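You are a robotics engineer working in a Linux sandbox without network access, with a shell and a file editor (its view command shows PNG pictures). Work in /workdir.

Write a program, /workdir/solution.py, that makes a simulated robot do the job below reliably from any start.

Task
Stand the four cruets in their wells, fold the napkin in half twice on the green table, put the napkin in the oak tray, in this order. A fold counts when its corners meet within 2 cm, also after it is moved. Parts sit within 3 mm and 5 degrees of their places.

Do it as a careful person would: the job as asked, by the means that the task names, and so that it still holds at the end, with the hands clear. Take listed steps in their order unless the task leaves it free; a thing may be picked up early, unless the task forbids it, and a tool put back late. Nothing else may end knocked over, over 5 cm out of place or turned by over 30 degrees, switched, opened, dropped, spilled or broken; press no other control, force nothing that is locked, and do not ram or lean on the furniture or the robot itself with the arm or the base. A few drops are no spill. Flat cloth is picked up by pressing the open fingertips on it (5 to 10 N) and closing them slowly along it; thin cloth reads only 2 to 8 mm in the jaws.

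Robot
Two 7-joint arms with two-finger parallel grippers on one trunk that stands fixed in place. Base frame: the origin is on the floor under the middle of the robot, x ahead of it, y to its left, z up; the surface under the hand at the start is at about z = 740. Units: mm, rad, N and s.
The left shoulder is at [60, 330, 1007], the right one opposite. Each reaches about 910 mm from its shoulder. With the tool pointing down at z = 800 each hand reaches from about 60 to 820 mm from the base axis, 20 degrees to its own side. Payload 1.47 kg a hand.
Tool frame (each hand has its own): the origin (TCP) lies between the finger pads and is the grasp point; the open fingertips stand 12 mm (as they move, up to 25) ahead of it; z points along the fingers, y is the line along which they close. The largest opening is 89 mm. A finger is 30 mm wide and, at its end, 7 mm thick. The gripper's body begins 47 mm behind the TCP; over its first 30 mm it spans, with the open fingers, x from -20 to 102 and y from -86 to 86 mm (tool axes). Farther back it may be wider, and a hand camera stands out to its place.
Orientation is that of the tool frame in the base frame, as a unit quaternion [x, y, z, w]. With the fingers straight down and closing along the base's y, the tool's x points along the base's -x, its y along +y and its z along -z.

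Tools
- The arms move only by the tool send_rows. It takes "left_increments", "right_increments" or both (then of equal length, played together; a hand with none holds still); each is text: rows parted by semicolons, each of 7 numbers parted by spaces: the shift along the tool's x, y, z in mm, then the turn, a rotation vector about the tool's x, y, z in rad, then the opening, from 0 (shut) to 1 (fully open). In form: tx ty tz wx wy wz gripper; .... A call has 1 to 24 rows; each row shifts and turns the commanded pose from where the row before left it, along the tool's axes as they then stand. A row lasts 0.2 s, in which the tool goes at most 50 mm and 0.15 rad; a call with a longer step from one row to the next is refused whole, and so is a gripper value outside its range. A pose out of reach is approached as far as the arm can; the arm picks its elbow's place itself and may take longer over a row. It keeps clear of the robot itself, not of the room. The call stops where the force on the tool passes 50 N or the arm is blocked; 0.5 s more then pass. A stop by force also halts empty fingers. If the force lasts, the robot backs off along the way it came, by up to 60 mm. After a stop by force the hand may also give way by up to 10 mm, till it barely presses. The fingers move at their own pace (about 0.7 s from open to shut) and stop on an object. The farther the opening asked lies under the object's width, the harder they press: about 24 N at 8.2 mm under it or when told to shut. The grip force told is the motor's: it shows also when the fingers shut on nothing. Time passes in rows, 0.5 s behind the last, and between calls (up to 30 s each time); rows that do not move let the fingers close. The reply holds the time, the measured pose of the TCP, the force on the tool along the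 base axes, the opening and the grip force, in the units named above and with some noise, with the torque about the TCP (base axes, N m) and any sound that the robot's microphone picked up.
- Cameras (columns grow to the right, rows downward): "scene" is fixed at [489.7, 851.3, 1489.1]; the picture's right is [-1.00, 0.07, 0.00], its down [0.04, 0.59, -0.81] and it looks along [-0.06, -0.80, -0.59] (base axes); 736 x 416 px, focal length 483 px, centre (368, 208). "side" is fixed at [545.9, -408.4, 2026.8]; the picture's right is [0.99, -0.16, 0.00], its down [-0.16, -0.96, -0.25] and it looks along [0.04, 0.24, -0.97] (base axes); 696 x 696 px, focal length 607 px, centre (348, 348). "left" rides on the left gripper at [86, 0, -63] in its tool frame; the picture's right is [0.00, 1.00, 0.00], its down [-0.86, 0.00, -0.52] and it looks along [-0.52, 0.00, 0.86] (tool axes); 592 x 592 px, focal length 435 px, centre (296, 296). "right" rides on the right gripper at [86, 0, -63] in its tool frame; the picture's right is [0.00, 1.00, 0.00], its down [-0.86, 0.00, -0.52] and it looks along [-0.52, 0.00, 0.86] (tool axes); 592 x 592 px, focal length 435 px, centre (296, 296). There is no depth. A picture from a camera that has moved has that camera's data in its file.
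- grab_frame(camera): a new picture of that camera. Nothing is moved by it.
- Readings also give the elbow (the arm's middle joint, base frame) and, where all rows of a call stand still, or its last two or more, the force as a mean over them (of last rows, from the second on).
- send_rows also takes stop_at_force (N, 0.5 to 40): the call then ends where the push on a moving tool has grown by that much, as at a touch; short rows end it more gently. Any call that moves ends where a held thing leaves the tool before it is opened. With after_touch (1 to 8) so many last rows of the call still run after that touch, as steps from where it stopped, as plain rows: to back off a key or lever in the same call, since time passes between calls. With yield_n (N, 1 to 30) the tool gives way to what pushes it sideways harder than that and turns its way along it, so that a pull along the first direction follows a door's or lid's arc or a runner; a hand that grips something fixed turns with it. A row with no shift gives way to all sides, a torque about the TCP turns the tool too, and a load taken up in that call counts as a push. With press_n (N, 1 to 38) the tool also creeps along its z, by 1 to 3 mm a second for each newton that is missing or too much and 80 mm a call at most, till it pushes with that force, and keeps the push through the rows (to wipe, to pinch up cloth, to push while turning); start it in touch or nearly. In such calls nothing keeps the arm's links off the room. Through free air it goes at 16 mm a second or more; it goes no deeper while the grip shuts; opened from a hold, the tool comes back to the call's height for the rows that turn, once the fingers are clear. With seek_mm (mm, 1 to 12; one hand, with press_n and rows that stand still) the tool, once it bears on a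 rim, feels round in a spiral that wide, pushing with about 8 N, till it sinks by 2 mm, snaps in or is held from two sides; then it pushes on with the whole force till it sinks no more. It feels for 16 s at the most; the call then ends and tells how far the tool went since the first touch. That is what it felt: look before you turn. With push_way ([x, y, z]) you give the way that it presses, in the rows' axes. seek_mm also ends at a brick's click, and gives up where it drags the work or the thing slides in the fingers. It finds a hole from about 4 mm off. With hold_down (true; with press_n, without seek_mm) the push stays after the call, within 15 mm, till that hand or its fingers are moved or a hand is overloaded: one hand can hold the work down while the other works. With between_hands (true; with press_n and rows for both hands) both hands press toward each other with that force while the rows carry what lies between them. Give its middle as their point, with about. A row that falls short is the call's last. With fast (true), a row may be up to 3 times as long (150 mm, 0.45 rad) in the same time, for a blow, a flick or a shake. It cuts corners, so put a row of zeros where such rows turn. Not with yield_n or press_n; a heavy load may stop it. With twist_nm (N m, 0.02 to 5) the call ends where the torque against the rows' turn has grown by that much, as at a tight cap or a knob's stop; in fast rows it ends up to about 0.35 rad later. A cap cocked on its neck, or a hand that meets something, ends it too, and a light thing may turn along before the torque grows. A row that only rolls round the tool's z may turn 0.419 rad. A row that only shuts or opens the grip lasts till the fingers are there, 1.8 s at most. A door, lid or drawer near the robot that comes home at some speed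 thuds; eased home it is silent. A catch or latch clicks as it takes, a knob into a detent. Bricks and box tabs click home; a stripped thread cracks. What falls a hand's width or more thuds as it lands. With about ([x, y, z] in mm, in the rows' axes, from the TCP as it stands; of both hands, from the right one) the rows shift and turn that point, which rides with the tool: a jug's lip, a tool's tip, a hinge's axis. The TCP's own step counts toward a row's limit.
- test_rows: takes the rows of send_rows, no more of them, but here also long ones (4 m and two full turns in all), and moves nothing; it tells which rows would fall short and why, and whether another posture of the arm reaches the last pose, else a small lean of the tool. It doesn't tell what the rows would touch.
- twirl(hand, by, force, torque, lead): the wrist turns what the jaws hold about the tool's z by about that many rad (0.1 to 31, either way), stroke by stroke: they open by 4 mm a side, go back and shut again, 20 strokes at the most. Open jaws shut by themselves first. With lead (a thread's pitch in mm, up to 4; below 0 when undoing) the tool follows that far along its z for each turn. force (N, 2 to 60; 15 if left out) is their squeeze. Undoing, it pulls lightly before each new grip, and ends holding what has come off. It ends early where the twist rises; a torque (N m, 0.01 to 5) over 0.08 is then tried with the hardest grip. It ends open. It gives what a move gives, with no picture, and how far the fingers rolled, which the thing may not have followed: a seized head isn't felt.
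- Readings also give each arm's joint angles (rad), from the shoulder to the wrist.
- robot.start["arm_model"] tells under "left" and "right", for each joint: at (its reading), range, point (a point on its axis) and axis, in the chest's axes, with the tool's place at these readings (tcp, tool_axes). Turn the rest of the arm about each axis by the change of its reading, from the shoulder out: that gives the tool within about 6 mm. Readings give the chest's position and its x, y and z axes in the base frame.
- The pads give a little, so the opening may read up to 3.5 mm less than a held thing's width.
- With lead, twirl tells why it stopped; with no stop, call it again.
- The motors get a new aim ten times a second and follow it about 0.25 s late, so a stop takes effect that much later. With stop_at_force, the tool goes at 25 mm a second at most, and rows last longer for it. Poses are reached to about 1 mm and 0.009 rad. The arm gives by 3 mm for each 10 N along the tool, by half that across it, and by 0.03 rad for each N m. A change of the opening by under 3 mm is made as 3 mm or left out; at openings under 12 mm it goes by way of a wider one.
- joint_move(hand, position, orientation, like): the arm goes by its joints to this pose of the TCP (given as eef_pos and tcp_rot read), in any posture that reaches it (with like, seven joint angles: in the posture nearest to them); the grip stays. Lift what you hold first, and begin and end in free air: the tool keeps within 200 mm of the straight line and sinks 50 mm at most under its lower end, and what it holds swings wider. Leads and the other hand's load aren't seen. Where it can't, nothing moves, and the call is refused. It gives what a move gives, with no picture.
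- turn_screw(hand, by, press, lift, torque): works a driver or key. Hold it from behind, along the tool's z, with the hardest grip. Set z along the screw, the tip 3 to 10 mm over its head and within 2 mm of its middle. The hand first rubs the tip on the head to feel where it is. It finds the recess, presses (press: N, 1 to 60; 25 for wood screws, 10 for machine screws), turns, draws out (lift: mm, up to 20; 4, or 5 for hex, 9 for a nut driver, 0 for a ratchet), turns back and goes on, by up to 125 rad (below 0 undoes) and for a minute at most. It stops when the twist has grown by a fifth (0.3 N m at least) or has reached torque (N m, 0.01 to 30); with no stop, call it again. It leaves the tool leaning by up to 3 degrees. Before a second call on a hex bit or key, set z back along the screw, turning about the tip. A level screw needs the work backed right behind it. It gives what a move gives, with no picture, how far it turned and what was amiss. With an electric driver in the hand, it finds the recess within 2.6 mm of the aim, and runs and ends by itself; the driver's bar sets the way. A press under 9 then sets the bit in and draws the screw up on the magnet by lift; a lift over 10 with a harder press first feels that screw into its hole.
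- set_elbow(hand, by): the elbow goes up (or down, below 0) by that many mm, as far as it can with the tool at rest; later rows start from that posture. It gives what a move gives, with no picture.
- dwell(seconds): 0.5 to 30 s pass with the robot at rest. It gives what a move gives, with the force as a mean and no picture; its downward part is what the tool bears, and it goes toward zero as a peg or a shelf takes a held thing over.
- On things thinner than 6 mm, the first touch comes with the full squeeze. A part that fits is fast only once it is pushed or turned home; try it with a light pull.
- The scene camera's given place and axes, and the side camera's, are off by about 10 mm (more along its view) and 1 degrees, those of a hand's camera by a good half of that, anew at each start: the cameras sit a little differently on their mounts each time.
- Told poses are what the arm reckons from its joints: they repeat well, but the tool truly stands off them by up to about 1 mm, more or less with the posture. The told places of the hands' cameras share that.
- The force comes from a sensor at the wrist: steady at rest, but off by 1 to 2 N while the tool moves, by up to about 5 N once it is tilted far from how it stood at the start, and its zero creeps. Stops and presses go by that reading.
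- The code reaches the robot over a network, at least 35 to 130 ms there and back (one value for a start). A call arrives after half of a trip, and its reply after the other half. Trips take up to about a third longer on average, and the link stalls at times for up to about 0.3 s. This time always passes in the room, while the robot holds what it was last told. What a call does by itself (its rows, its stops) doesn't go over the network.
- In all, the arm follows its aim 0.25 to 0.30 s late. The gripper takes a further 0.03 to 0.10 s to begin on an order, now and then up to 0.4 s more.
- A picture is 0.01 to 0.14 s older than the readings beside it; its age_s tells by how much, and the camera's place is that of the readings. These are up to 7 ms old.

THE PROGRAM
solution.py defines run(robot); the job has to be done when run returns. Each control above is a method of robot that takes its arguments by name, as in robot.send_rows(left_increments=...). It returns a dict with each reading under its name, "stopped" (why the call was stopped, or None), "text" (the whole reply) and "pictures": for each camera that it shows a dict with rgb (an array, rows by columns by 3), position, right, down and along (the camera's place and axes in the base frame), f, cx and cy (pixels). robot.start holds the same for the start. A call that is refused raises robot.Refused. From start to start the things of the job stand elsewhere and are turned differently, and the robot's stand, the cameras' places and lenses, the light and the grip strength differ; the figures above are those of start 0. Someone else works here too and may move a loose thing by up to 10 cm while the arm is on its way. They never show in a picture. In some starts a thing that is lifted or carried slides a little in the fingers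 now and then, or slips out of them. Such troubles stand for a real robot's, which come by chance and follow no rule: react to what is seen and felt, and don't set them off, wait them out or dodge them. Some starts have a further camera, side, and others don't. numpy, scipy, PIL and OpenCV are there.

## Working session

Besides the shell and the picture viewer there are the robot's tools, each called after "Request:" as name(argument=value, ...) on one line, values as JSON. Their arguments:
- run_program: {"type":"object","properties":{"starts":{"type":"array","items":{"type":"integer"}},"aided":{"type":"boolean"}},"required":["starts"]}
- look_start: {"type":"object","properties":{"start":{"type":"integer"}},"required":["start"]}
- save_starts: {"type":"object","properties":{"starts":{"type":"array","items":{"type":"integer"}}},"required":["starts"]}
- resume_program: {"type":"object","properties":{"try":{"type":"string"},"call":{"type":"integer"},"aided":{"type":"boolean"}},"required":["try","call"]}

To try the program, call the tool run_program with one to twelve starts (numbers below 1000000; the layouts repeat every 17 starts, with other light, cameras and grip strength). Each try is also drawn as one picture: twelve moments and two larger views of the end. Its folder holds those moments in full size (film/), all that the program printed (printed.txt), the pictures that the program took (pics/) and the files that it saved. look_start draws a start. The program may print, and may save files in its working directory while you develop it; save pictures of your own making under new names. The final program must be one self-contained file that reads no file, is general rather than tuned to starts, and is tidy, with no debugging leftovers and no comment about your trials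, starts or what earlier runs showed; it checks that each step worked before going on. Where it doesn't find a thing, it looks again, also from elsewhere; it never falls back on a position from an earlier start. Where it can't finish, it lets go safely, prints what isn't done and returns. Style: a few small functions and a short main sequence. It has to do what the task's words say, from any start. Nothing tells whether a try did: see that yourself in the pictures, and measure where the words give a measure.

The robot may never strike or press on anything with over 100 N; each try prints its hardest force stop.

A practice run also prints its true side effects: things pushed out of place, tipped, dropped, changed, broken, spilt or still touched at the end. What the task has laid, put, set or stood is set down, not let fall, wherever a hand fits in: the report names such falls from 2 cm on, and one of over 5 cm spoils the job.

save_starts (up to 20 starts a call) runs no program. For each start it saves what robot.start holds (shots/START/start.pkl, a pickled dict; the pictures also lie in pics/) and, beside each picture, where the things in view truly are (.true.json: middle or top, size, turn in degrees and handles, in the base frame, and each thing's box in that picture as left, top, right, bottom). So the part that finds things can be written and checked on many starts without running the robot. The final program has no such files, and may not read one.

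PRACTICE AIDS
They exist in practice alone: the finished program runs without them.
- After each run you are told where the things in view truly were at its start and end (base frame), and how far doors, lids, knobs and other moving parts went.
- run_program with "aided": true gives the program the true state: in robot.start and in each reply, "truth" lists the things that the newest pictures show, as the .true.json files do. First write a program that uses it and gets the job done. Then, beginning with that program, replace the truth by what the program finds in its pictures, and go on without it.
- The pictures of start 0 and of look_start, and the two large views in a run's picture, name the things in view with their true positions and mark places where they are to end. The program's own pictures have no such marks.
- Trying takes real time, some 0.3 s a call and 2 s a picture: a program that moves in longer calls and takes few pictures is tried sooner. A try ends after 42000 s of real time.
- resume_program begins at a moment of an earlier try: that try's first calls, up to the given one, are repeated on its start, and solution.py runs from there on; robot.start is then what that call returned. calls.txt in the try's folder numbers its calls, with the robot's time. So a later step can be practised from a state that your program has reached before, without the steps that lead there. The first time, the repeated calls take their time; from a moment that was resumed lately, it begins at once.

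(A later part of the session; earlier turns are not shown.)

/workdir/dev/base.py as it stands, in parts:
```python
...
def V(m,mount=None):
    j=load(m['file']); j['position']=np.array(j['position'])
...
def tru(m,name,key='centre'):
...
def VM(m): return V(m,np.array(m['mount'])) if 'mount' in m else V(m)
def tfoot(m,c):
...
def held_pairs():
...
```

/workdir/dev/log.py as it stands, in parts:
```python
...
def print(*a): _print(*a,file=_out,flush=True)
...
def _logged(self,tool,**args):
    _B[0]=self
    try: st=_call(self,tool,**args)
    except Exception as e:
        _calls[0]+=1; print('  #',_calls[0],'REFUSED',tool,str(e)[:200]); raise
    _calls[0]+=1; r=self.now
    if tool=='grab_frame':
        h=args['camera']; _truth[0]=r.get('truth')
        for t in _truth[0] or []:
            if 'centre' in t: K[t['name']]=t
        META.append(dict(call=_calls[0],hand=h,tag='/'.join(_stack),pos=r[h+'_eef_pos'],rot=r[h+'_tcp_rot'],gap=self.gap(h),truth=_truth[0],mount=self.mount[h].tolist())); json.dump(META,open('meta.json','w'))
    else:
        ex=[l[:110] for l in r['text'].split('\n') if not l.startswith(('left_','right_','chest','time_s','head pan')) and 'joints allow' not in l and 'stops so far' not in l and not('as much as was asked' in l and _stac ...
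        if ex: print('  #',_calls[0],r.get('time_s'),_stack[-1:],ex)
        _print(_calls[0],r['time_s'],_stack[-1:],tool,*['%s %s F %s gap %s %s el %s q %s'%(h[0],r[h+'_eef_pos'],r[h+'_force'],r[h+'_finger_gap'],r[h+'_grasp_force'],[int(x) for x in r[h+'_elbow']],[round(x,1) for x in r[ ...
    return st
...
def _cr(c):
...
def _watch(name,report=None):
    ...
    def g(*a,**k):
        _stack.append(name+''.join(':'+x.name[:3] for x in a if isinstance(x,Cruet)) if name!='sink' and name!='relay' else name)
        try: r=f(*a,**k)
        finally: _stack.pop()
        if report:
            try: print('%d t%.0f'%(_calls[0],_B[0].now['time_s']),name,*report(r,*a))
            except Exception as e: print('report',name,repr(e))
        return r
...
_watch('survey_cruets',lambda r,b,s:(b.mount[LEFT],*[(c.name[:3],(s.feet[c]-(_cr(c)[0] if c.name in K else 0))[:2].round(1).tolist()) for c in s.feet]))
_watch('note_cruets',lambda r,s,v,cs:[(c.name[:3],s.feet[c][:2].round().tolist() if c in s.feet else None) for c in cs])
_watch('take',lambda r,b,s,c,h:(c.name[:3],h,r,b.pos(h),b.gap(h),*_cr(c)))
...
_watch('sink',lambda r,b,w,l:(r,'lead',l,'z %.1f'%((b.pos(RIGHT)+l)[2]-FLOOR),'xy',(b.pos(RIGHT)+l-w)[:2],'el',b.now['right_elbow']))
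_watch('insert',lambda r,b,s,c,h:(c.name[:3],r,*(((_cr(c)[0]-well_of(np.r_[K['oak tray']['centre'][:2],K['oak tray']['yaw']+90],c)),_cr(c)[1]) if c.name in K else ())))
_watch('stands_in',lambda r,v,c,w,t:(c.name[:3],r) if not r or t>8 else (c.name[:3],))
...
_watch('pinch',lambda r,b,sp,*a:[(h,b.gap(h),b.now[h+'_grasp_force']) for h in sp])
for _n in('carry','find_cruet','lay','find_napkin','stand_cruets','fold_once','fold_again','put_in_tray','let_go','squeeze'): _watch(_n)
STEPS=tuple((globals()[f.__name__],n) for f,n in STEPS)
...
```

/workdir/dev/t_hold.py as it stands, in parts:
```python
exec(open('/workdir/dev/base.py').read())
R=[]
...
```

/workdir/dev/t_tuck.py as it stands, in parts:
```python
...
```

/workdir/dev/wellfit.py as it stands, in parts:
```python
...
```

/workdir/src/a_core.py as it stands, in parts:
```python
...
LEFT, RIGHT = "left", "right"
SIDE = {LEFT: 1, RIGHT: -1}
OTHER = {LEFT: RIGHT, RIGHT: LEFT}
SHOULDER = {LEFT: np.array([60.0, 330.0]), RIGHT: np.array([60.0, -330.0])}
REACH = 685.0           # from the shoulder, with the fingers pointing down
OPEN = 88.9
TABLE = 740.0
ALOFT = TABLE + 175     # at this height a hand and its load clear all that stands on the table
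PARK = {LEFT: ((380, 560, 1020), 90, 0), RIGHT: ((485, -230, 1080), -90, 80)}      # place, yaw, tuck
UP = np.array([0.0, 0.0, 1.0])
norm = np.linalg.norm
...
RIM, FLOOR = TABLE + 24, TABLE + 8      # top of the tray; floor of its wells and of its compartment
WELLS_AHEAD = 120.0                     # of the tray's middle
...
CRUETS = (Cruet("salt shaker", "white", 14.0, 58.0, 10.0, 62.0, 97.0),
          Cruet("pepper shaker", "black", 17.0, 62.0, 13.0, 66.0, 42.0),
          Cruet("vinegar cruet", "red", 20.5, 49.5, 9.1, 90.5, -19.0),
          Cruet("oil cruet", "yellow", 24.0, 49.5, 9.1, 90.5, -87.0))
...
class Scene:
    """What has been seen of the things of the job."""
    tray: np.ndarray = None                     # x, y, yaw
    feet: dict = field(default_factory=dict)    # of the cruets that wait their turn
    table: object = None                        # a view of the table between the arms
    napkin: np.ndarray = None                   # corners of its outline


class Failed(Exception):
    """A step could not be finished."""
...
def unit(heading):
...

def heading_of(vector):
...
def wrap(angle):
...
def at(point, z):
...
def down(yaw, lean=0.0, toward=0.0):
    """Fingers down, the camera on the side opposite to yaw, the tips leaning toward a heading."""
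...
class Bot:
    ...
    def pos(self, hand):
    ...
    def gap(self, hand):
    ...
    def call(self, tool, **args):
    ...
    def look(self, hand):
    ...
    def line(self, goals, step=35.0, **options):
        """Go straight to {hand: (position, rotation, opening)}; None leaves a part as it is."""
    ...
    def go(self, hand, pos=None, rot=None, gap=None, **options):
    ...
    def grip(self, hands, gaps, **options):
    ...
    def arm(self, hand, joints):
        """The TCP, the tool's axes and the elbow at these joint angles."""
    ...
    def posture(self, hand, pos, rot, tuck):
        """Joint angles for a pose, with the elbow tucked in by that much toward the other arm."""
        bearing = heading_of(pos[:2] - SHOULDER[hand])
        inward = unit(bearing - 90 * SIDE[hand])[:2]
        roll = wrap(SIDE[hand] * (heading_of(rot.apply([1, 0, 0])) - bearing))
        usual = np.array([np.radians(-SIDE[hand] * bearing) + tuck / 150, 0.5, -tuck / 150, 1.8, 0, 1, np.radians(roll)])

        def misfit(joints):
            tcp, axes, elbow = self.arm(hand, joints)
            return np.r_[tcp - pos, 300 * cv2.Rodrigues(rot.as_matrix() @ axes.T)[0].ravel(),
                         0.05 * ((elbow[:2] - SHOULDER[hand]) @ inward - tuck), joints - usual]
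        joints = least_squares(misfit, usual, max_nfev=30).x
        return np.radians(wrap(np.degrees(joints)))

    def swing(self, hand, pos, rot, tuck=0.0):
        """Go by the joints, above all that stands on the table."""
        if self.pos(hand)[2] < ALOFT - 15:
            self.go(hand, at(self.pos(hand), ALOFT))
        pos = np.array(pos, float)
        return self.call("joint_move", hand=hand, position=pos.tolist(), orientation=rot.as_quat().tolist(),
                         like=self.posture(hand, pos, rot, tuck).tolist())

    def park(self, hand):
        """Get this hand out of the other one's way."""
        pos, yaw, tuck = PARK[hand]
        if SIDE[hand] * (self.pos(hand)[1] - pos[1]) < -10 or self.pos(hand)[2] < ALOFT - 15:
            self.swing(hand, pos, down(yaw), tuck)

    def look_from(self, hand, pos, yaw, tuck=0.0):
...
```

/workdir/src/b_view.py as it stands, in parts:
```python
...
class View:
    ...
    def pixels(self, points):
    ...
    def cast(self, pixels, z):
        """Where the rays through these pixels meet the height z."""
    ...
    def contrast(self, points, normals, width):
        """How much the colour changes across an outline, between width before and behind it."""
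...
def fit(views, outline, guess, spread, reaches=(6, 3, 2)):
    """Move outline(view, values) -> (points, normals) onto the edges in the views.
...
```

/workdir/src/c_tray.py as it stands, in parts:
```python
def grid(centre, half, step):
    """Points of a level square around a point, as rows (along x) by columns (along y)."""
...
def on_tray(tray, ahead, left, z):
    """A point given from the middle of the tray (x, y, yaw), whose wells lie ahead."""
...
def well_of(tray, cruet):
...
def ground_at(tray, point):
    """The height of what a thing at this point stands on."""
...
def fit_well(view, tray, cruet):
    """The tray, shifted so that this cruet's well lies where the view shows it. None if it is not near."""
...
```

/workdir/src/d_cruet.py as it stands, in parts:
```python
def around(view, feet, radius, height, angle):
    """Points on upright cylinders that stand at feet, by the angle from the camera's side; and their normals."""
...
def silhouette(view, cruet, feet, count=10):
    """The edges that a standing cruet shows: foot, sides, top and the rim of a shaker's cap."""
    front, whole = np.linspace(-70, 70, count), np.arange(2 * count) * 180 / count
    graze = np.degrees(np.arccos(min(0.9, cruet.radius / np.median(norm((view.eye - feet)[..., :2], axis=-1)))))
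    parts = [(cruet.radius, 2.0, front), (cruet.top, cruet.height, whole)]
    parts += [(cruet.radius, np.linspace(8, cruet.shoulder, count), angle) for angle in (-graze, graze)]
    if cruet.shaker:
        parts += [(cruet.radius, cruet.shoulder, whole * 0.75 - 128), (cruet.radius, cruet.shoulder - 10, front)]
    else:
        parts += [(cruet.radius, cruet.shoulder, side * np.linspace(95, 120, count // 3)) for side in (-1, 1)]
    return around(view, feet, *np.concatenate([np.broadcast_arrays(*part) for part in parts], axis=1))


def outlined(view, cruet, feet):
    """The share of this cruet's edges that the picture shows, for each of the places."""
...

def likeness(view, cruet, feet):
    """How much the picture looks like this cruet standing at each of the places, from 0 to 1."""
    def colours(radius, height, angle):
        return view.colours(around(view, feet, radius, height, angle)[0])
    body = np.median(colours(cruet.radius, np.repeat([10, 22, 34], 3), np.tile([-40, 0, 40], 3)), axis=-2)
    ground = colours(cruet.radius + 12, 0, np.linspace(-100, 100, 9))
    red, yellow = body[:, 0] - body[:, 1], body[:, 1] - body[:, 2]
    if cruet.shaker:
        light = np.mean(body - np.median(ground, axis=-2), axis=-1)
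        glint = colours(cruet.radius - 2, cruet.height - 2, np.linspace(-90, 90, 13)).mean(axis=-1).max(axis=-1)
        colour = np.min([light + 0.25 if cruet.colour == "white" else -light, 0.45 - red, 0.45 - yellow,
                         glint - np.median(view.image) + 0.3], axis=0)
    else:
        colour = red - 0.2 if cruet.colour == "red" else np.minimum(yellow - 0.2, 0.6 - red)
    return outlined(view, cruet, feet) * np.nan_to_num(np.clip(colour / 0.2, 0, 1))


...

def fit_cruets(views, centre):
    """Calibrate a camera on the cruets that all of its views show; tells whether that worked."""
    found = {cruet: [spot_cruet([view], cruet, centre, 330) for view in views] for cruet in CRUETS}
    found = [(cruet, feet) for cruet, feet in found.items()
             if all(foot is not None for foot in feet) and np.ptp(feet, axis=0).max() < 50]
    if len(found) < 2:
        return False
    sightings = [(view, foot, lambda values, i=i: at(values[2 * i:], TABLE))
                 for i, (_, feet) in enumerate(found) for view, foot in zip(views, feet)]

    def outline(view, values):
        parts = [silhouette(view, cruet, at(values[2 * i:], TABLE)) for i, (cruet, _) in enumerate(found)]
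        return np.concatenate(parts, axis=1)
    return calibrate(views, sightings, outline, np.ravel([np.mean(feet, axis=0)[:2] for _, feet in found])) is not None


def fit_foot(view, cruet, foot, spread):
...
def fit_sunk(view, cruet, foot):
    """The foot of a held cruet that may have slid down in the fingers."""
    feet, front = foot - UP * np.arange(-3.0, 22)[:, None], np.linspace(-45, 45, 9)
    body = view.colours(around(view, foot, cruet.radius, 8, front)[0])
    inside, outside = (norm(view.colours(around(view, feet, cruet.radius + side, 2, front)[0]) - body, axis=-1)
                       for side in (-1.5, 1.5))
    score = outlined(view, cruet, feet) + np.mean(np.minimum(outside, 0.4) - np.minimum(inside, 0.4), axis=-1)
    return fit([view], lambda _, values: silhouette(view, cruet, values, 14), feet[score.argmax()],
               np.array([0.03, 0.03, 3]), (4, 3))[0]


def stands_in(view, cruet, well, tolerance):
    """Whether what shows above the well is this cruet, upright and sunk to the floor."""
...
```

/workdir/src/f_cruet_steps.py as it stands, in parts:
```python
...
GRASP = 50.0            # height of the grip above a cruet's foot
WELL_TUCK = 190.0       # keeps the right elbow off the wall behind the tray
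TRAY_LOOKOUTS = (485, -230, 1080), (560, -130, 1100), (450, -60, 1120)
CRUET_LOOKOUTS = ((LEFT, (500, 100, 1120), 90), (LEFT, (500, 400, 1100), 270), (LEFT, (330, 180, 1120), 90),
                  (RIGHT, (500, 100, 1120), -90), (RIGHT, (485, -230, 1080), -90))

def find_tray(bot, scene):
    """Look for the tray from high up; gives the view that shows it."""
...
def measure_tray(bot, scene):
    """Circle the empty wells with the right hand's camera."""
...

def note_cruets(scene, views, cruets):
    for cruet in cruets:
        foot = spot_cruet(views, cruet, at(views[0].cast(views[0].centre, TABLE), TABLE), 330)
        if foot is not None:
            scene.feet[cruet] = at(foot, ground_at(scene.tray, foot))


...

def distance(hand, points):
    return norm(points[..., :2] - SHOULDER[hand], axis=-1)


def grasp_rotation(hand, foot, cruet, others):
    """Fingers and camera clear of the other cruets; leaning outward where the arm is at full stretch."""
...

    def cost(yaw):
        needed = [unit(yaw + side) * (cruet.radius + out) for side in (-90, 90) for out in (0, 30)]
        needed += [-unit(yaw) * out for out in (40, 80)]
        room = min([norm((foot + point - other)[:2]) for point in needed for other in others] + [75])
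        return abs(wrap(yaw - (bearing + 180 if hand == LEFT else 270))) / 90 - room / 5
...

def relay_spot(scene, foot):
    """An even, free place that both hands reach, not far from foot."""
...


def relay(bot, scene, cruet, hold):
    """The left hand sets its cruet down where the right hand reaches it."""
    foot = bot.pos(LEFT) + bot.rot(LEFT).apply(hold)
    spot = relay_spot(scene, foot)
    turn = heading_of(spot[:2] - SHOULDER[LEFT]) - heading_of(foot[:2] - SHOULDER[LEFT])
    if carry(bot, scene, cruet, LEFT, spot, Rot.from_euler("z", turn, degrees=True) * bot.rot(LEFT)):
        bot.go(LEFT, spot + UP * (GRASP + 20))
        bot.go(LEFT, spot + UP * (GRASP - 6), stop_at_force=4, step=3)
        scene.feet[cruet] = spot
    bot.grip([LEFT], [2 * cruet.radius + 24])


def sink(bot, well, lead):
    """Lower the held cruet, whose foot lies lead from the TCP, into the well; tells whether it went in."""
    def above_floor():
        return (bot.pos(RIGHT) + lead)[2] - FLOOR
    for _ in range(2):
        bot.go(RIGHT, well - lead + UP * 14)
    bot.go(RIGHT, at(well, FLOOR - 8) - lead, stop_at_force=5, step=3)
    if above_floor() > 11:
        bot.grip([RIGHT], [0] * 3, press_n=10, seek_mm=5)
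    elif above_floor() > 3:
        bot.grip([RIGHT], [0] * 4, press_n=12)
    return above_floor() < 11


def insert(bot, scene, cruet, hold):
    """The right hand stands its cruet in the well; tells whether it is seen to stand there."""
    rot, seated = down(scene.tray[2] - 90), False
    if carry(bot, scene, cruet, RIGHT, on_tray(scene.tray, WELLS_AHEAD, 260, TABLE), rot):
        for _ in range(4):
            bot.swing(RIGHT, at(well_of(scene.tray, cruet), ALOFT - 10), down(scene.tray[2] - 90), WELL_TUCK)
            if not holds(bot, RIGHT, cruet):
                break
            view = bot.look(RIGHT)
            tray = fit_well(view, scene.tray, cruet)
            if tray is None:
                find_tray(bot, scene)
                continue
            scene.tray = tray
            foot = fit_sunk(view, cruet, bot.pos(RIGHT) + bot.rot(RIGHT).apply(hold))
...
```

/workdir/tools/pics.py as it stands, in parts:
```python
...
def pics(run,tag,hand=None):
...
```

View /workdir/v/a.png

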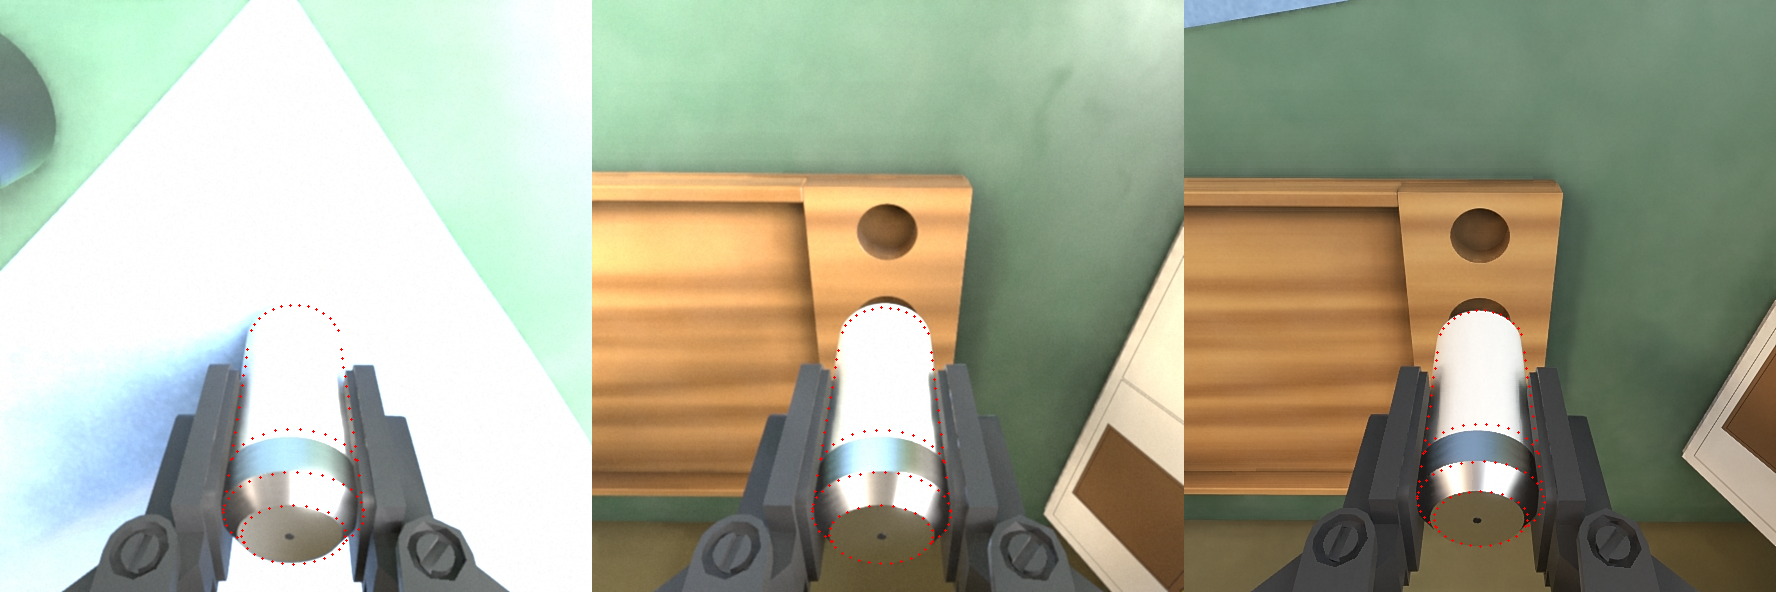

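```bash
cd /workdir && cat > dev/t_prof3.py <<'E'
exec(open('/workdir/dev/base.py').read())
P=held_pairs()
front=np.linspace(-60,60,16); whole=np.arange(28)*360/28
for c in CRUETS[:2]:
    R=[]
    for cc,h,a in P:
        if cc!=c: continue
        for m in (h,a):
            v=VM(m); f=tfoot(m,c)
            def out(view,x):
                parts=[(c.radius,2.,front),(x[2],c.height,whole),(c.radius,x[3],front),(c.radius,x[4],front)]
                return around(view,at(x,f[2]),*np.concatenate([np.broadcast_arrays(*p) for p in parts],axis=1))
            x,s=fit([v],out,np.r_[f[:2],c.top,c.shoulder,c.shoulder-8],np.array([3,3,2,2,2]),(7,4,3)); R.append(np.r_[x-np.r_[f[:2],0,0,0],s])
    R=np.array(R); print(c.name,np.median(R,0),R.std(0))
E
python3 dev/t_prof3.py
cat > dev/t_col.py <<'E'
exec(open('/workdir/dev/base.py').read())
S={c:[] for c in CRUETS}
for m in pics('01[23]_*',''):
    if m['hand']=='scene' or (m['hand']=='left' and 'mount' not in m): continue
    if 'survey' in m['tag']:
        m['mount']=[x for x in pics(m['dir'].split('/')[-1],'','left') ][-1]['mount']
    v=None
    for c in CRUETS:
        t=tru(m,c.name)
        if not t or t['tilt']>3 or t['centre'][2]>787 or t['centre'][1]<-100 or abs(m['gap']-2*c.radius)<2: continue
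        v=v or VM(m); f=tfoot(m,c); px=v.pixels(np.array([f,f+UP*c.height]))
        if px.min()<30 or px[:,0].max()>560 or px[:,1].max()>(400 if norm((f-m['pos'])[:2])>20 else 560): continue
        feet=grid(f,6,1.5).reshape(-1,3); o=outlined(v,c,feet); f=feet[o.argmax()][None]
        col=lambda r,h,a:v.colours(around(v,f,r,h,a)[0])
        body=np.median(col(c.radius,np.repeat([10,22,34],3),np.tile([-40,0,40],3)),axis=-2)[0]; g=np.nanmedian(col(c.radius+12,0,np.linspace(-100,100,9)),axis=-2)[0]
        glint=col(c.radius-2,c.height-2,np.linspace(-90,90,13)).mean(-1).max()-np.median(v.image)
        S[c].append([o.max(),np.mean(body-g),body[0]-body[1],body[1]-body[2],glint,np.mean(body)-np.median(v.image),norm(v.eye-f[0])])
for c in CRUETS:
    A=np.array(S[c]); print(c.name,len(A),'outl light red yellow glint abs dist'); print(np.nanpercentile(A,[0,2,10,50,90,98,100],axis=0).T)
E
python3 dev/t_col.py 2>&1 | grep -v Warn
```

```text
salt shaker [ 0.01  0.09 10.09 57.9  50.08  0.79] [0.57 0.76 0.21 0.64 0.68 0.14]
pepper shaker [ 0.16 -0.37 13.14 61.81 53.79  0.82] [0.54 0.79 0.33 0.67 6.92 0.2 ]
salt shaker 107 outl light red yellow glint abs dist
[[  0.34   0.53   0.69   0.76   0.83   0.86   0.87]
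 [ -0.37  -0.35  -0.33   0.19   0.54   0.63   0.68]
 [ -0.2   -0.2   -0.19  -0.04   0.02   0.19   0.24]
 [ -0.09  -0.05  -0.02   0.04   0.14   0.18   0.43]
 [ -0.08   0.     0.05   0.58   0.73   0.81   1.  ]
 [ -0.46  -0.43  -0.41   0.22   0.51   0.6    0.63]
 [137.22 139.07 143.77 206.7  512.15 557.13 580.  ]]
pepper shaker 76 outl light red yellow glint abs dist
[[  0.43   0.66   0.69   0.76   0.81   0.84   0.86]
 [ -0.98  -0.93  -0.82  -0.56  -0.36  -0.19  -0.16]
 [ -0.33  -0.32  -0.31  -0.21  -0.14  -0.11  -0.09]
 [ -0.25  -0.23  -0.11   0.09   0.16   0.19   0.22]
 [ -0.16   0.18   0.31   0.59   0.7    0.78   0.88]
 [ -1.15  -1.08  -0.93  -0.7   -0.41  -0.17  -0.11]
 [137.69 138.74 144.15 215.85 515.06 613.24 614.44]]
vinegar cruet 74 outl light red yellow glint abs dist
[[  0.57   0.65   0.79   0.82   0.86   0.87   0.89]
 [ -0.98  -0.97  -0.95  -0.49  -0.24  -0.2   -0.19]
 [ -0.17   0.19   0.24   0.49   0.65   0.72   0.75]
 [ -0.19  -0.12   0.11   0.17   0.23   0.25   0.25]
 [ -0.16  -0.13  -0.08   0.04   0.19   0.3    0.35]
 [ -1.06  -1.06  -1.04  -0.69  -0.3   -0.22  -0.21]
 [186.86 193.58 204.32 443.61 524.82 539.8  548.66]]
oil cruet 74 outl light red yellow glint abs dist
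[[  0.58   0.68   0.76   0.82   0.86   0.87   0.91]
 [ -0.79  -0.79  -0.76  -0.03   0.15   0.27   0.4 ]
 [ -0.01  -0.     0.02   0.09   0.18   0.2    0.21]
 [  0.47   0.47   0.6    0.9    1.09   1.16   1.17]
 [  0.09   0.14   0.19   0.38   0.68   0.71   0.71]
 [ -0.77  -0.76  -0.73  -0.16   0.18   0.46   0.47]
 [113.57 146.19 202.23 454.35 533.05 568.07 628.19]]
```

```bash
cd /workdir && python3 - <<'E'
def sub(f,a,b,new):
    s=open(f).read(); i=s.index(a); j=s.index(b,i) if b else len(s); open(f,'w').write(s[:i]+new+s[j:])
def rep(f,a,b):
    s=open(f).read(); assert a in s,a; open(f,'w').write(s.replace(a,b))
A='src/a_core.py'
rep(A,'''        joints = least_squares(misfit, usual, max_nfev=30).x
''','''        lowest = np.where((np.arange(7) == 1) & (tuck != 0), 0.05, -np.inf)
        joints = least_squares(misfit, usual, bounds=(lowest, np.inf), max_nfev=40).x
''')
sub(A,'    def swing(','    def park','''    def swing(self, hand, pos, rot, tuck=0.0):
        """Go by the joints, above all that stands on the table; in short legs, which keep near the straight line."""
        if self.pos(hand)[2] < ALOFT - 15:
            self.go(hand, at(self.pos(hand), ALOFT))
        way = self.pos(hand), np.array(pos, float)
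        postures = np.array(self.now[hand + "_joint angles"]), self.posture(hand, way[1], rot, tuck)
        count = int(np.abs(postures[1] - postures[0])[:6].max() / 0.5) + 2
        for leg, (point, like) in enumerate(zip(np.linspace(*way, count)[1:], np.linspace(*postures, count)[1:]), 2):
            turned = rot if leg == count else down(heading_of(-self.arm(hand, like)[1][:, 0]))
            if self.call("joint_move", hand=hand, position=point.tolist(), orientation=turned.as_quat().tolist(),
                         like=like.tolist()):
                raise Failed(f"the {hand} arm met something on its way")

''')
rep(A,'((485, -230, 1080), -90, 80)','((500, -230, 1080), -90, 90)')
rep(A,'''    table: object''','''    decoys: list = field(default_factory=list)  # places where a cruet was looked for in vain
    table: object''')
D='src/d_cruet.py'
rep(D,'cruet.shoulder - 10','cruet.shoulder - 8')
sub(D,'def likeness','def fit_cruets','''def coloured(view, cruet, feet):
    """How well the colours fit this cruet at each of the places, from 0 to 1. Backlit, white looks grey."""
    def colours(radius, height, angle):
        return view.colours(around(view, feet, radius, height, angle)[0])
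    body = np.median(colours(cruet.radius, np.repeat([10, 22, 34], 3), np.tile([-40, 0, 40], 3)), axis=-2)
    light = np.mean(body - np.median(colours(cruet.radius + 12, 0, np.linspace(-100, 100, 9)), axis=-2), axis=-1)
    glint = colours(cruet.radius - 2, cruet.height - 2, np.linspace(-90, 90, 13)).mean(axis=-1).max(axis=-1)
    red, yellow = body[:, 0] - body[:, 1], body[:, 1] - body[:, 2]
    shaker = [0.45 - red, 0.45 - yellow, glint - np.median(view.image) + 0.3]
    margins = {"white": [light + 0.6, *shaker], "black": [-light, *shaker],
               "red": [red - 0.02, 0.5 - yellow], "yellow": [yellow - 0.25, 0.45 - red]}[cruet.colour]
    return np.nan_to_num(np.clip(np.min(margins, axis=0) / 0.2, 0, 1))


def likeness(view, cruet, feet):
    """How much the picture looks like this cruet standing at each of the places, from 0 to 1."""
    score = np.zeros(len(feet))
    likely = view.contrast(*around(view, feet, cruet.top + 1, cruet.height, np.arange(8) * 45), 5).mean(axis=-1) > 0.1
    if likely.any():
        score[likely] = outlined(view, cruet, feet[likely]) * coloured(view, cruet, feet[likely])
    return score


def spot_cruet(views, cruet, feet):
    """The foot of a cruet that stands at or near one of these places. None if it is not seen."""
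    score = np.mean([likeness(view, cruet, feet) for view in views], axis=0)
    if not len(feet) or score.max() < 0.56 - 0.06 * len(views):
        return None
    return fit(views, lambda view, foot: silhouette(view, cruet, foot), feet[score.argmax()], np.array([4, 4, 0.01]))[0]


''')
rep(D,'def fit_cruets(views, centre):','def fit_cruets(views, places):')
rep(D,'spot_cruet([view], cruet, centre, 330)','spot_cruet([view], cruet, places)')
rep(D,'np.arange(-3.0, 22)','np.arange(-3.0, 36)')
F='src/f_cruet_steps.py'
rep(F,'WELL_TUCK = 190.0 ','WELL_TUCK = 130.0 ')
rep(F,'(485, -230, 1080), (560','PARK[RIGHT][0], (560')
rep(F,'(RIGHT, (500, 100, 1120), -90), (RIGHT, (485, -230, 1080), -90))','(RIGHT, (500, 100, 1120), -90), (RIGHT, *PARK[RIGHT]))')
rep(F,'-90, 80)','-90, PARK[RIGHT][2])')
sub(F,'def note_cruets','def distance','''def places(scene, cruet, centre, half):
    """Where near centre this cruet may stand: on the table, off the leaflet behind the tray and off the others."""
    feet = grid(centre, half, 3.0).reshape(-1, 3)
    ahead, left = (feet[:, :2] - scene.tray[:2]).T
    free = (ahead > -200) & (left > -130) & ((ahead < 190) | (left > 380)) & (distance(LEFT, feet) < 1100)
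    for other in scene.decoys + [foot for which, foot in scene.feet.items() if which != cruet]:
        free &= norm((feet - other)[:, :2], axis=1) > 25
    return feet[free]


def note_cruet(scene, cruet, views, centre, half):
    """Look for a cruet near centre; gives its foot, which the scene keeps, or None."""
    foot = spot_cruet(views, cruet, places(scene, cruet, centre, half))
    if foot is not None:
        foot = scene.feet[cruet] = at(foot, ground_at(scene.tray, foot))
    return foot


def survey_cruets(bot, scene):
    """See the cruets from both sides with the left hand's camera, which calibrates it too."""
    views = [bot.look_from(*lookout) for lookout in CRUET_LOOKOUTS[:2]]
    middle = at(np.mean([view.eye for view in views], axis=0), TABLE)
    fit_cruets(views, places(scene, None, middle, 330))
    for cruet in reversed(CRUETS):
        note_cruet(scene, cruet, views, middle, 330)
    scene.table = views[0]


def find_cruet(bot, scene, cruet):
    for lookout in CRUET_LOOKOUTS:
        if cruet not in scene.feet:
            view = bot.look_from(*lookout)
            note_cruet(scene, cruet, [view], at(view.cast(view.centre, TABLE), TABLE), 330)
    if cruet not in scene.feet:
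        raise Failed(f"the {cruet.name} is not to be seen standing anywhere")


''')
sub(F,'    def cost(yaw):','def relay_spot','''    def room(points):
        return min([norm((foot + point - other)[:2]) for point in points for other in others] + [75])

    def cost(yaw):
        fingers = room([unit(yaw + side) * (cruet.radius + out) for side in (-90, 90) for out in (0, 30)])
        camera = room([-unit(yaw) * out for out in (40, 80)])
        return abs(wrap(yaw - (bearing + 180 if hand == LEFT else 270))) / 90 - fingers / 5 - min(camera, 50) / 20
    yaw = min(bearing + 180 + SIDE[hand] * rolls, key=cost)
    return down(yaw, beyond / 3 + 8 if beyond > 0 else 0, yaw + 180)


def holds(bot, hand, cruet):
    return abs(bot.gap(hand) - 2 * cruet.radius + 0.5) < 2.5


def foot_held(bot, hand, hold):
    return bot.pos(hand) + bot.rot(hand).apply(hold)


def approach(bot, scene, cruet, hand):
    """Bring the open hand over the cruet; tells whether it stands where it was last seen."""
    foot = scene.feet.pop(cruet)
    rot = grasp_rotation(hand, foot, cruet, scene.feet.values())
    bot.park(OTHER[hand])
    bot.swing(hand, at(foot, ALOFT + 15), rot, np.interp(foot[1], [-150, 100], [WELL_TUCK, 60]) * (hand == RIGHT))
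    for height, half in ((122, 50), (250, 130)):
        bot.go(hand, foot + UP * height, rot, 2 * cruet.radius + 26)
        seen = note_cruet(scene, cruet, [bot.look(hand)], foot, half)
        if seen is not None:
            return norm(seen - foot) < 20
    scene.decoys.append(foot)
    return False


def take(bot, scene, cruet, hand):
    """Grip the cruet under the hand; gives its foot in the tool's frame, or None."""
    width = 2 * cruet.radius
    bot.go(hand, scene.feet[cruet] + UP * 115)
    if not bot.go(hand, scene.feet[cruet] + UP * GRASP, stop_at_force=6):
        note_cruet(scene, cruet, [bot.look(hand)], scene.feet[cruet], 12)
        bot.go(hand, scene.feet[cruet] + UP * GRASP)
        bot.grip([hand], [width + 4, 0])
        if holds(bot, hand, cruet):
            foot = fit_foot(bot.look(hand), cruet, scene.feet.pop(cruet), [3, 3, 0.01])
            return bot.rot(hand).inv().apply(foot - bot.pos(hand))
        bot.grip([hand], [width + 26])
    bot.go(hand, at(bot.pos(hand), ALOFT))
    return None


def secure(bot, hand, cruet, hold):
    """Whether the cruet is still squeezed and has not slid far."""
    if not holds(bot, hand, cruet) or bot.now[hand + "_grasp_force"] < 10:
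        return False
    foot = foot_held(bot, hand, hold)
    return foot[2] - fit_sunk(bot.look(hand), cruet, foot)[2] < 10


def carry(bot, scene, cruet, hand, hold, goal, rot):
    """Take the held cruet to above a point, as low as the other things allow; tells whether that went well."""
    start = bot.pos(hand)
    way = np.linspace(start, goal, 50)[:, :2]
    crowded = any(norm(way - other[:2], axis=1).min() < 75 for other in scene.feet.values())
    z = ALOFT if crowded or ground_at(scene.tray, start) > TABLE else start[2] + 40
    if bot.go(hand, start + UP * 25) or not secure(bot, hand, cruet, hold):
        return False
    return not (bot.go(hand, at(start, z)) or bot.go(hand, at(goal, z), rot, step=30)) and secure(bot, hand, cruet, hold)


def set_down(bot, scene, cruet, hand, hold):
    """Lower the cruet until it stands, and let go of it."""
    foot = foot_held(bot, hand, hold)
    scene.feet[cruet] = at(foot, ground_at(scene.tray, foot))
    if bot.gap(hand) > cruet.radius:
        bot.go(hand, bot.pos(hand) + scene.feet[cruet] - foot - UP * 6, stop_at_force=4, step=4)
    bot.grip([hand], [2 * cruet.radius + 24])
    bot.go(hand, at(bot.pos(hand), ALOFT))


''')
sub(F,'def relay(bot',None,'''def relay(bot, scene, cruet, hold):
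    """The left hand sets its cruet down where the right hand reaches it."""
    foot = foot_held(bot, LEFT, hold)
    spot = relay_spot(scene, foot)
    turn = Rot.from_euler("z", heading_of(spot[:2] - SHOULDER[LEFT]) - heading_of(foot[:2] - SHOULDER[LEFT]), degrees=True)
    carry(bot, scene, cruet, LEFT, hold, spot + turn.apply(bot.pos(LEFT) - foot), turn * bot.rot(LEFT))
    set_down(bot, scene, cruet, LEFT, hold)


def sink(bot, well, hold, feel):
    """Lower the held cruet into the well; tells whether it reached the floor. With feel, it may search on the rim."""
    def above_floor():
        return foot_held(bot, RIGHT, hold)[2] - FLOOR
    rot, lead = bot.rot(RIGHT), bot.rot(RIGHT).apply(hold)
    for _ in range(2):
        bot.go(RIGHT, well - lead + UP * 14, rot)
    bot.go(RIGHT, at(well, FLOOR - 8) - lead, rot, stop_at_force=5, step=3)
    if above_floor() > 3:
        bot.grip([RIGHT], [0] * 8, press_n=10)
    if above_floor() > 4 and feel:
        bot.grip([RIGHT], [0] * 3, press_n=10, seek_mm=6)
    return above_floor() < 4


def seat(bot, scene, cruet, hold):
    """From beside the tray, look at the well and at the held cruet and put one in the other; tells whether it is in."""
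    for attempt in range(4):
        rot = down(scene.tray[2] - 90)
        if ground_at(scene.tray, bot.pos(RIGHT)) == TABLE or bot.pos(RIGHT)[2] > ALOFT + 50:
            bot.swing(RIGHT, on_tray(scene.tray, WELLS_AHEAD, 260, ALOFT), rot, WELL_TUCK)
        bot.go(RIGHT, at(bot.pos(RIGHT), ALOFT))
        if bot.go(RIGHT, at(well_of(scene.tray, cruet), ALOFT), rot) or not holds(bot, RIGHT, cruet):
            return False
        view = bot.look(RIGHT)
        tray = fit_well(view, scene.tray, cruet)
        if tray is None:
            find_tray(bot, scene)
            continue
        slid = bot.rot(RIGHT).inv().apply(fit_sunk(view, cruet, foot_held(bot, RIGHT, hold)) - bot.pos(RIGHT))
        scene.tray = tray
        if sink(bot, well_of(tray, cruet), slid, attempt > 0):
            return True
    raise Failed(f"the {cruet.name} does not go into its well")


def insert(bot, scene, cruet, hold):
    """The right hand stands its cruet in the well; tells whether it is seen to stand there."""
    beside, rot = on_tray(scene.tray, WELLS_AHEAD, 260, TABLE), down(scene.tray[2] - 90)
    if not (carry(bot, scene, cruet, RIGHT, hold, beside, rot) and seat(bot, scene, cruet, hold)):
        set_down(bot, scene, cruet, RIGHT, hold)
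        return False
    foot = at(foot_held(bot, RIGHT, hold), FLOOR)
    bot.grip([RIGHT], [2 * cruet.radius + 16])
    bot.go(RIGHT, at(bot.pos(RIGHT), ALOFT))
    if stands_in(bot.look(RIGHT), cruet, foot, 6):
        return True
    scene.feet[cruet] = foot
    return False


def stand_cruet(bot, scene, cruet):
    for _ in range(12):
        find_cruet(bot, scene, cruet)
        hand = RIGHT if distance(RIGHT, scene.feet[cruet]) <= REACH else LEFT
        hold = take(bot, scene, cruet, hand) if approach(bot, scene, cruet, hand) else None
        if hold is not None and hand == LEFT:
            relay(bot, scene, cruet, hold)
        elif hold is not None and insert(bot, scene, cruet, hold):
            return
    raise Failed(f"the {cruet.name} could not be brought to its well")


def stand_cruets(bot, scene):
    measure_tray(bot, scene)
    survey_cruets(bot, scene)
    waiting = CRUETS
    for _ in range(3):
        for cruet in waiting:
            stand_cruet(bot, scene, cruet)
        bot.grip([RIGHT], [OPEN])
        view = find_tray(bot, scene)
        waiting = [cruet for cruet in CRUETS if not stands_in(view, cruet, well_of(scene.tray, cruet), 9)]
        if not waiting:
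            return
        scene.feet = {cruet: at(well_of(scene.tray, cruet), FLOOR) for cruet in waiting}
    raise Failed(f"the {waiting[0].name} does not stay in its well")
''')
L='dev/log.py'
sub(L,"_watch('note_cruets'","_watch('insert'",'''_watch('approach',lambda r,b,s,c,h:(c.name[:3],h,r,s.feet.get(c),*_cr(c)))
_watch('take',lambda r,b,s,c,h:(c.name[:3],h,r,b.gap(h),None if r is None else (foot_held(b,h,r)-_cr(c)[0])[:2]))
_watch('set_down',lambda r,b,s,c,h,*a:(s.feet.get(c),))
_watch('secure',lambda r,b,h,c,hold:(r,) if r else (r,b.gap(h),b.now[h+'_grasp_force'],b.pos(h),*_cr(c)))
_watch('sink',lambda r,b,w,l,f:(r,'hold',l,'z %.1f'%(foot_held(b,RIGHT,l)[2]-FLOOR),'xy',(foot_held(b,RIGHT,l)-w)[:2],'el',b.now['right_elbow']))
''')
rep(L,"in('sink','relay')","in('sink','set_down')"); rep(L,"name!='sink' and name!='relay'","name not in('sink','set_down')")
rep(L,"for _n in('carry',","for _n in('carry','seat',")
E
cat > dev/t_det2.py <<'E'
exec(open('/workdir/dev/base.py').read())
import warnings; warnings.simplefilter('ignore')
S={}
for d in sorted(glob.glob('/workdir/runs/013_*')):
  run=d.split('/')[-1]; ML=pics(run,'','left')
  if len(ML)<3: continue
  sc=Scene(); m0=pics(run,'')[0]; sc.tray=np.r_[tru(m0,'oak tray')['centre'][:2],0]
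  vs=[V(m,np.zeros(6)) for m in ML[:2]]; mt=np.zeros(6); vs[0].mount=vs[1].mount=mt; mid=at(np.mean([v.eye for v in vs],0),TABLE); t0=time.time()
  ok=fit_cruets(vs,places(sc,None,mid,330)); line=[]
  for c in reversed(CRUETS):
    f=note_cruet(sc,c,vs,mid,330); P=places(Scene(tray=sc.tray),c,mid,330); L=[likeness(v,c,P) for v in vs]; near=norm((P-tfoot(ML[0],c))[:,:2],axis=1)<15
    line.append('%s %s '%(c.name[:3],None if f is None else norm((f-tfoot(ML[0],c))[:2]).round())+' '.join('%.2f/%.2f'%(l[near].max(),l[~near].max()) for l in (*L,np.mean(L,0))))
  print(run[-4:],ok,'%.0fs'%(time.time()-t0),' | '.join(line))
E
python3 dev/t_det2.py; python3 dev/t_tuck.py | tail -12 | cut -c1-150
```

```text
2006 True 10s oil 2.0 0.80/0.40 0.82/0.37 0.81/0.32 | vin 1.0 0.82/0.33 0.81/0.35 0.81/0.26 | pep 1.0 0.79/0.49 0.73/0.50 0.76/0.45 | sal 2.0 0.72/0.55 0.67/0.54 0.70/0.33
2008 True 9s oil 3.0 0.81/0.48 0.83/0.40 0.81/0.29 | vin 2.0 0.81/0.37 0.85/0.35 0.82/0.24 | pep 3.0 0.73/0.46 0.82/0.49 0.75/0.29 | sal 3.0 0.76/0.50 0.70/0.57 0.73/0.41
2009 True 9s oil 0.0 0.84/0.36 0.83/0.38 0.81/0.24 | vin 1.0 0.86/0.41 0.82/0.36 0.84/0.34 | pep 1.0 0.82/0.59 0.80/0.36 0.81/0.39 | sal 1.0 0.74/0.52 0.72/0.48 0.73/0.46
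2011 True 9s oil 2.0 0.78/0.30 0.81/0.39 0.79/0.32 | vin 2.0 0.81/0.39 0.79/0.33 0.80/0.20 | pep 1.0 0.81/0.46 0.67/0.38 0.74/0.25 | sal 1.0 0.70/0.46 0.73/0.61 0.72/0.32
2012 True 10s oil None 0.66/0.47 0.00/0.06 0.33/0.23 | vin 2.0 0.68/0.54 0.79/0.38 0.73/0.33 | pep 1.0 0.71/0.49 0.70/0.44 0.70/0.34 | sal 2.0 0.58/0.51 0.72/0.51 0.65/0.38
2013 True 9s oil 1.0 0.85/0.42 0.79/0.46 0.82/0.34 | vin 3.0 0.86/0.33 0.82/0.36 0.84/0.24 | pep 3.0 0.72/0.45 0.75/0.41 0.73/0.32 | sal 2.0 0.67/0.60 0.71/0.49 0.69/0.34
2015 True 10s oil None 0.81/0.51 0.44/0.20 0.41/0.26 | vin 1.0 0.73/0.31 0.84/0.35 0.78/0.32 | pep 2.0 0.79/0.47 0.68/0.55 0.72/0.29 | sal 1.0 0.67/0.52 0.75/0.59 0.70/0.38
2016 True 10s oil 2.0 0.80/0.37 0.80/0.40 0.80/0.26 | vin 2.0 0.85/0.36 0.80/0.38 0.83/0.19 | pep 3.0 0.74/0.46 0.75/0.42 0.75/0.29 | sal 2.0 0.77/0.62 0.69/0.42 0.73/0.32
2018 True 8s oil 0.0 0.85/0.35 0.83/0.38 0.84/0.26 | vin 1.0 0.84/0.36 0.81/0.47 0.83/0.27 | pep 1.0 0.82/0.56 0.79/0.44 0.80/0.30 | sal 1.0 0.78/0.42 0.77/0.49 0.78/0.31
right [465, -68, 1120] 0 0 [ 0.57  0.03 -0.    1.56 -0.    1.55 -2.57] [ 112. -296. 1298.] [ 0.  0. -0.]
right [375, 10, 1120] 0 0 [ 0.82 -0.03 -0.    1.64 -0.    1.54 -2.32] [  89. -299. 1302.] [ 0.  0. -0.]
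right [375, 10, 1120] 0 -30 [-0.91  0.15  1.84  1.64 -0.14  1.55 -2.2 ] [ 118. -323. 1299.] [0. 0. 0.]
right [530, -367, 905] -90 190 [ 1.27  0.77 -1.59  2.08  0.83  1.23 -2.25] [ 170. -151. 1218.] [ 0.  0. -0.]
right [680, -417, 905] -90 190 [ 0.64  1.26 -1.58  1.32  1.27  1.66 -2.27] [ 315. -206. 1098.] [-0.  0. -0.]
right [530, -567, 905] -90 190 [ 0.66  0.88 -1.48  1.85  0.91  1.32 -2.63] [ 273. -230. 1189.] [-0.  0. -0.]
right [480, -180, 1080] -90 80 [ 2.15  0.33 -2.    1.83  0.3   1.46 -1.48] [  59. -241. 1291.] [0. 0. 0.]
right [480, -380, 1080] -90 80 [ 1.89  0.36 -2.2   1.91  0.29  1.46 -1.95] [  77. -245. 1292.] [ 0. -0.  0.]
left [500, 400, 1100] 270 0 [-0.16 -0.11 -0.    1.78 -0.    1.47  1.41] [  81.  333. 1304.] [ 0.  0. -0.]
right [481, -276, 930] -85 60 [ 2.09  0.26 -2.01  2.26  0.28  1.01 -1.75] [  75. -260. 1296.] [ 0.  0. -0.]
right [430, -215, 930] -80 60 [ 2.6   0.33 -2.34  2.39  0.28  1.01 -1.67] [  27. -266. 1296.] [ 0.  0. -0.]
[[-3.05433, 3.05433], [-2.02458, 2.05949], [-3.05433, 3.05433], [-0.05236, 3.15905], [-3.05433, 3.05433], [-1.65806, 3.10669], [-3.05433, 3.05433]]
```

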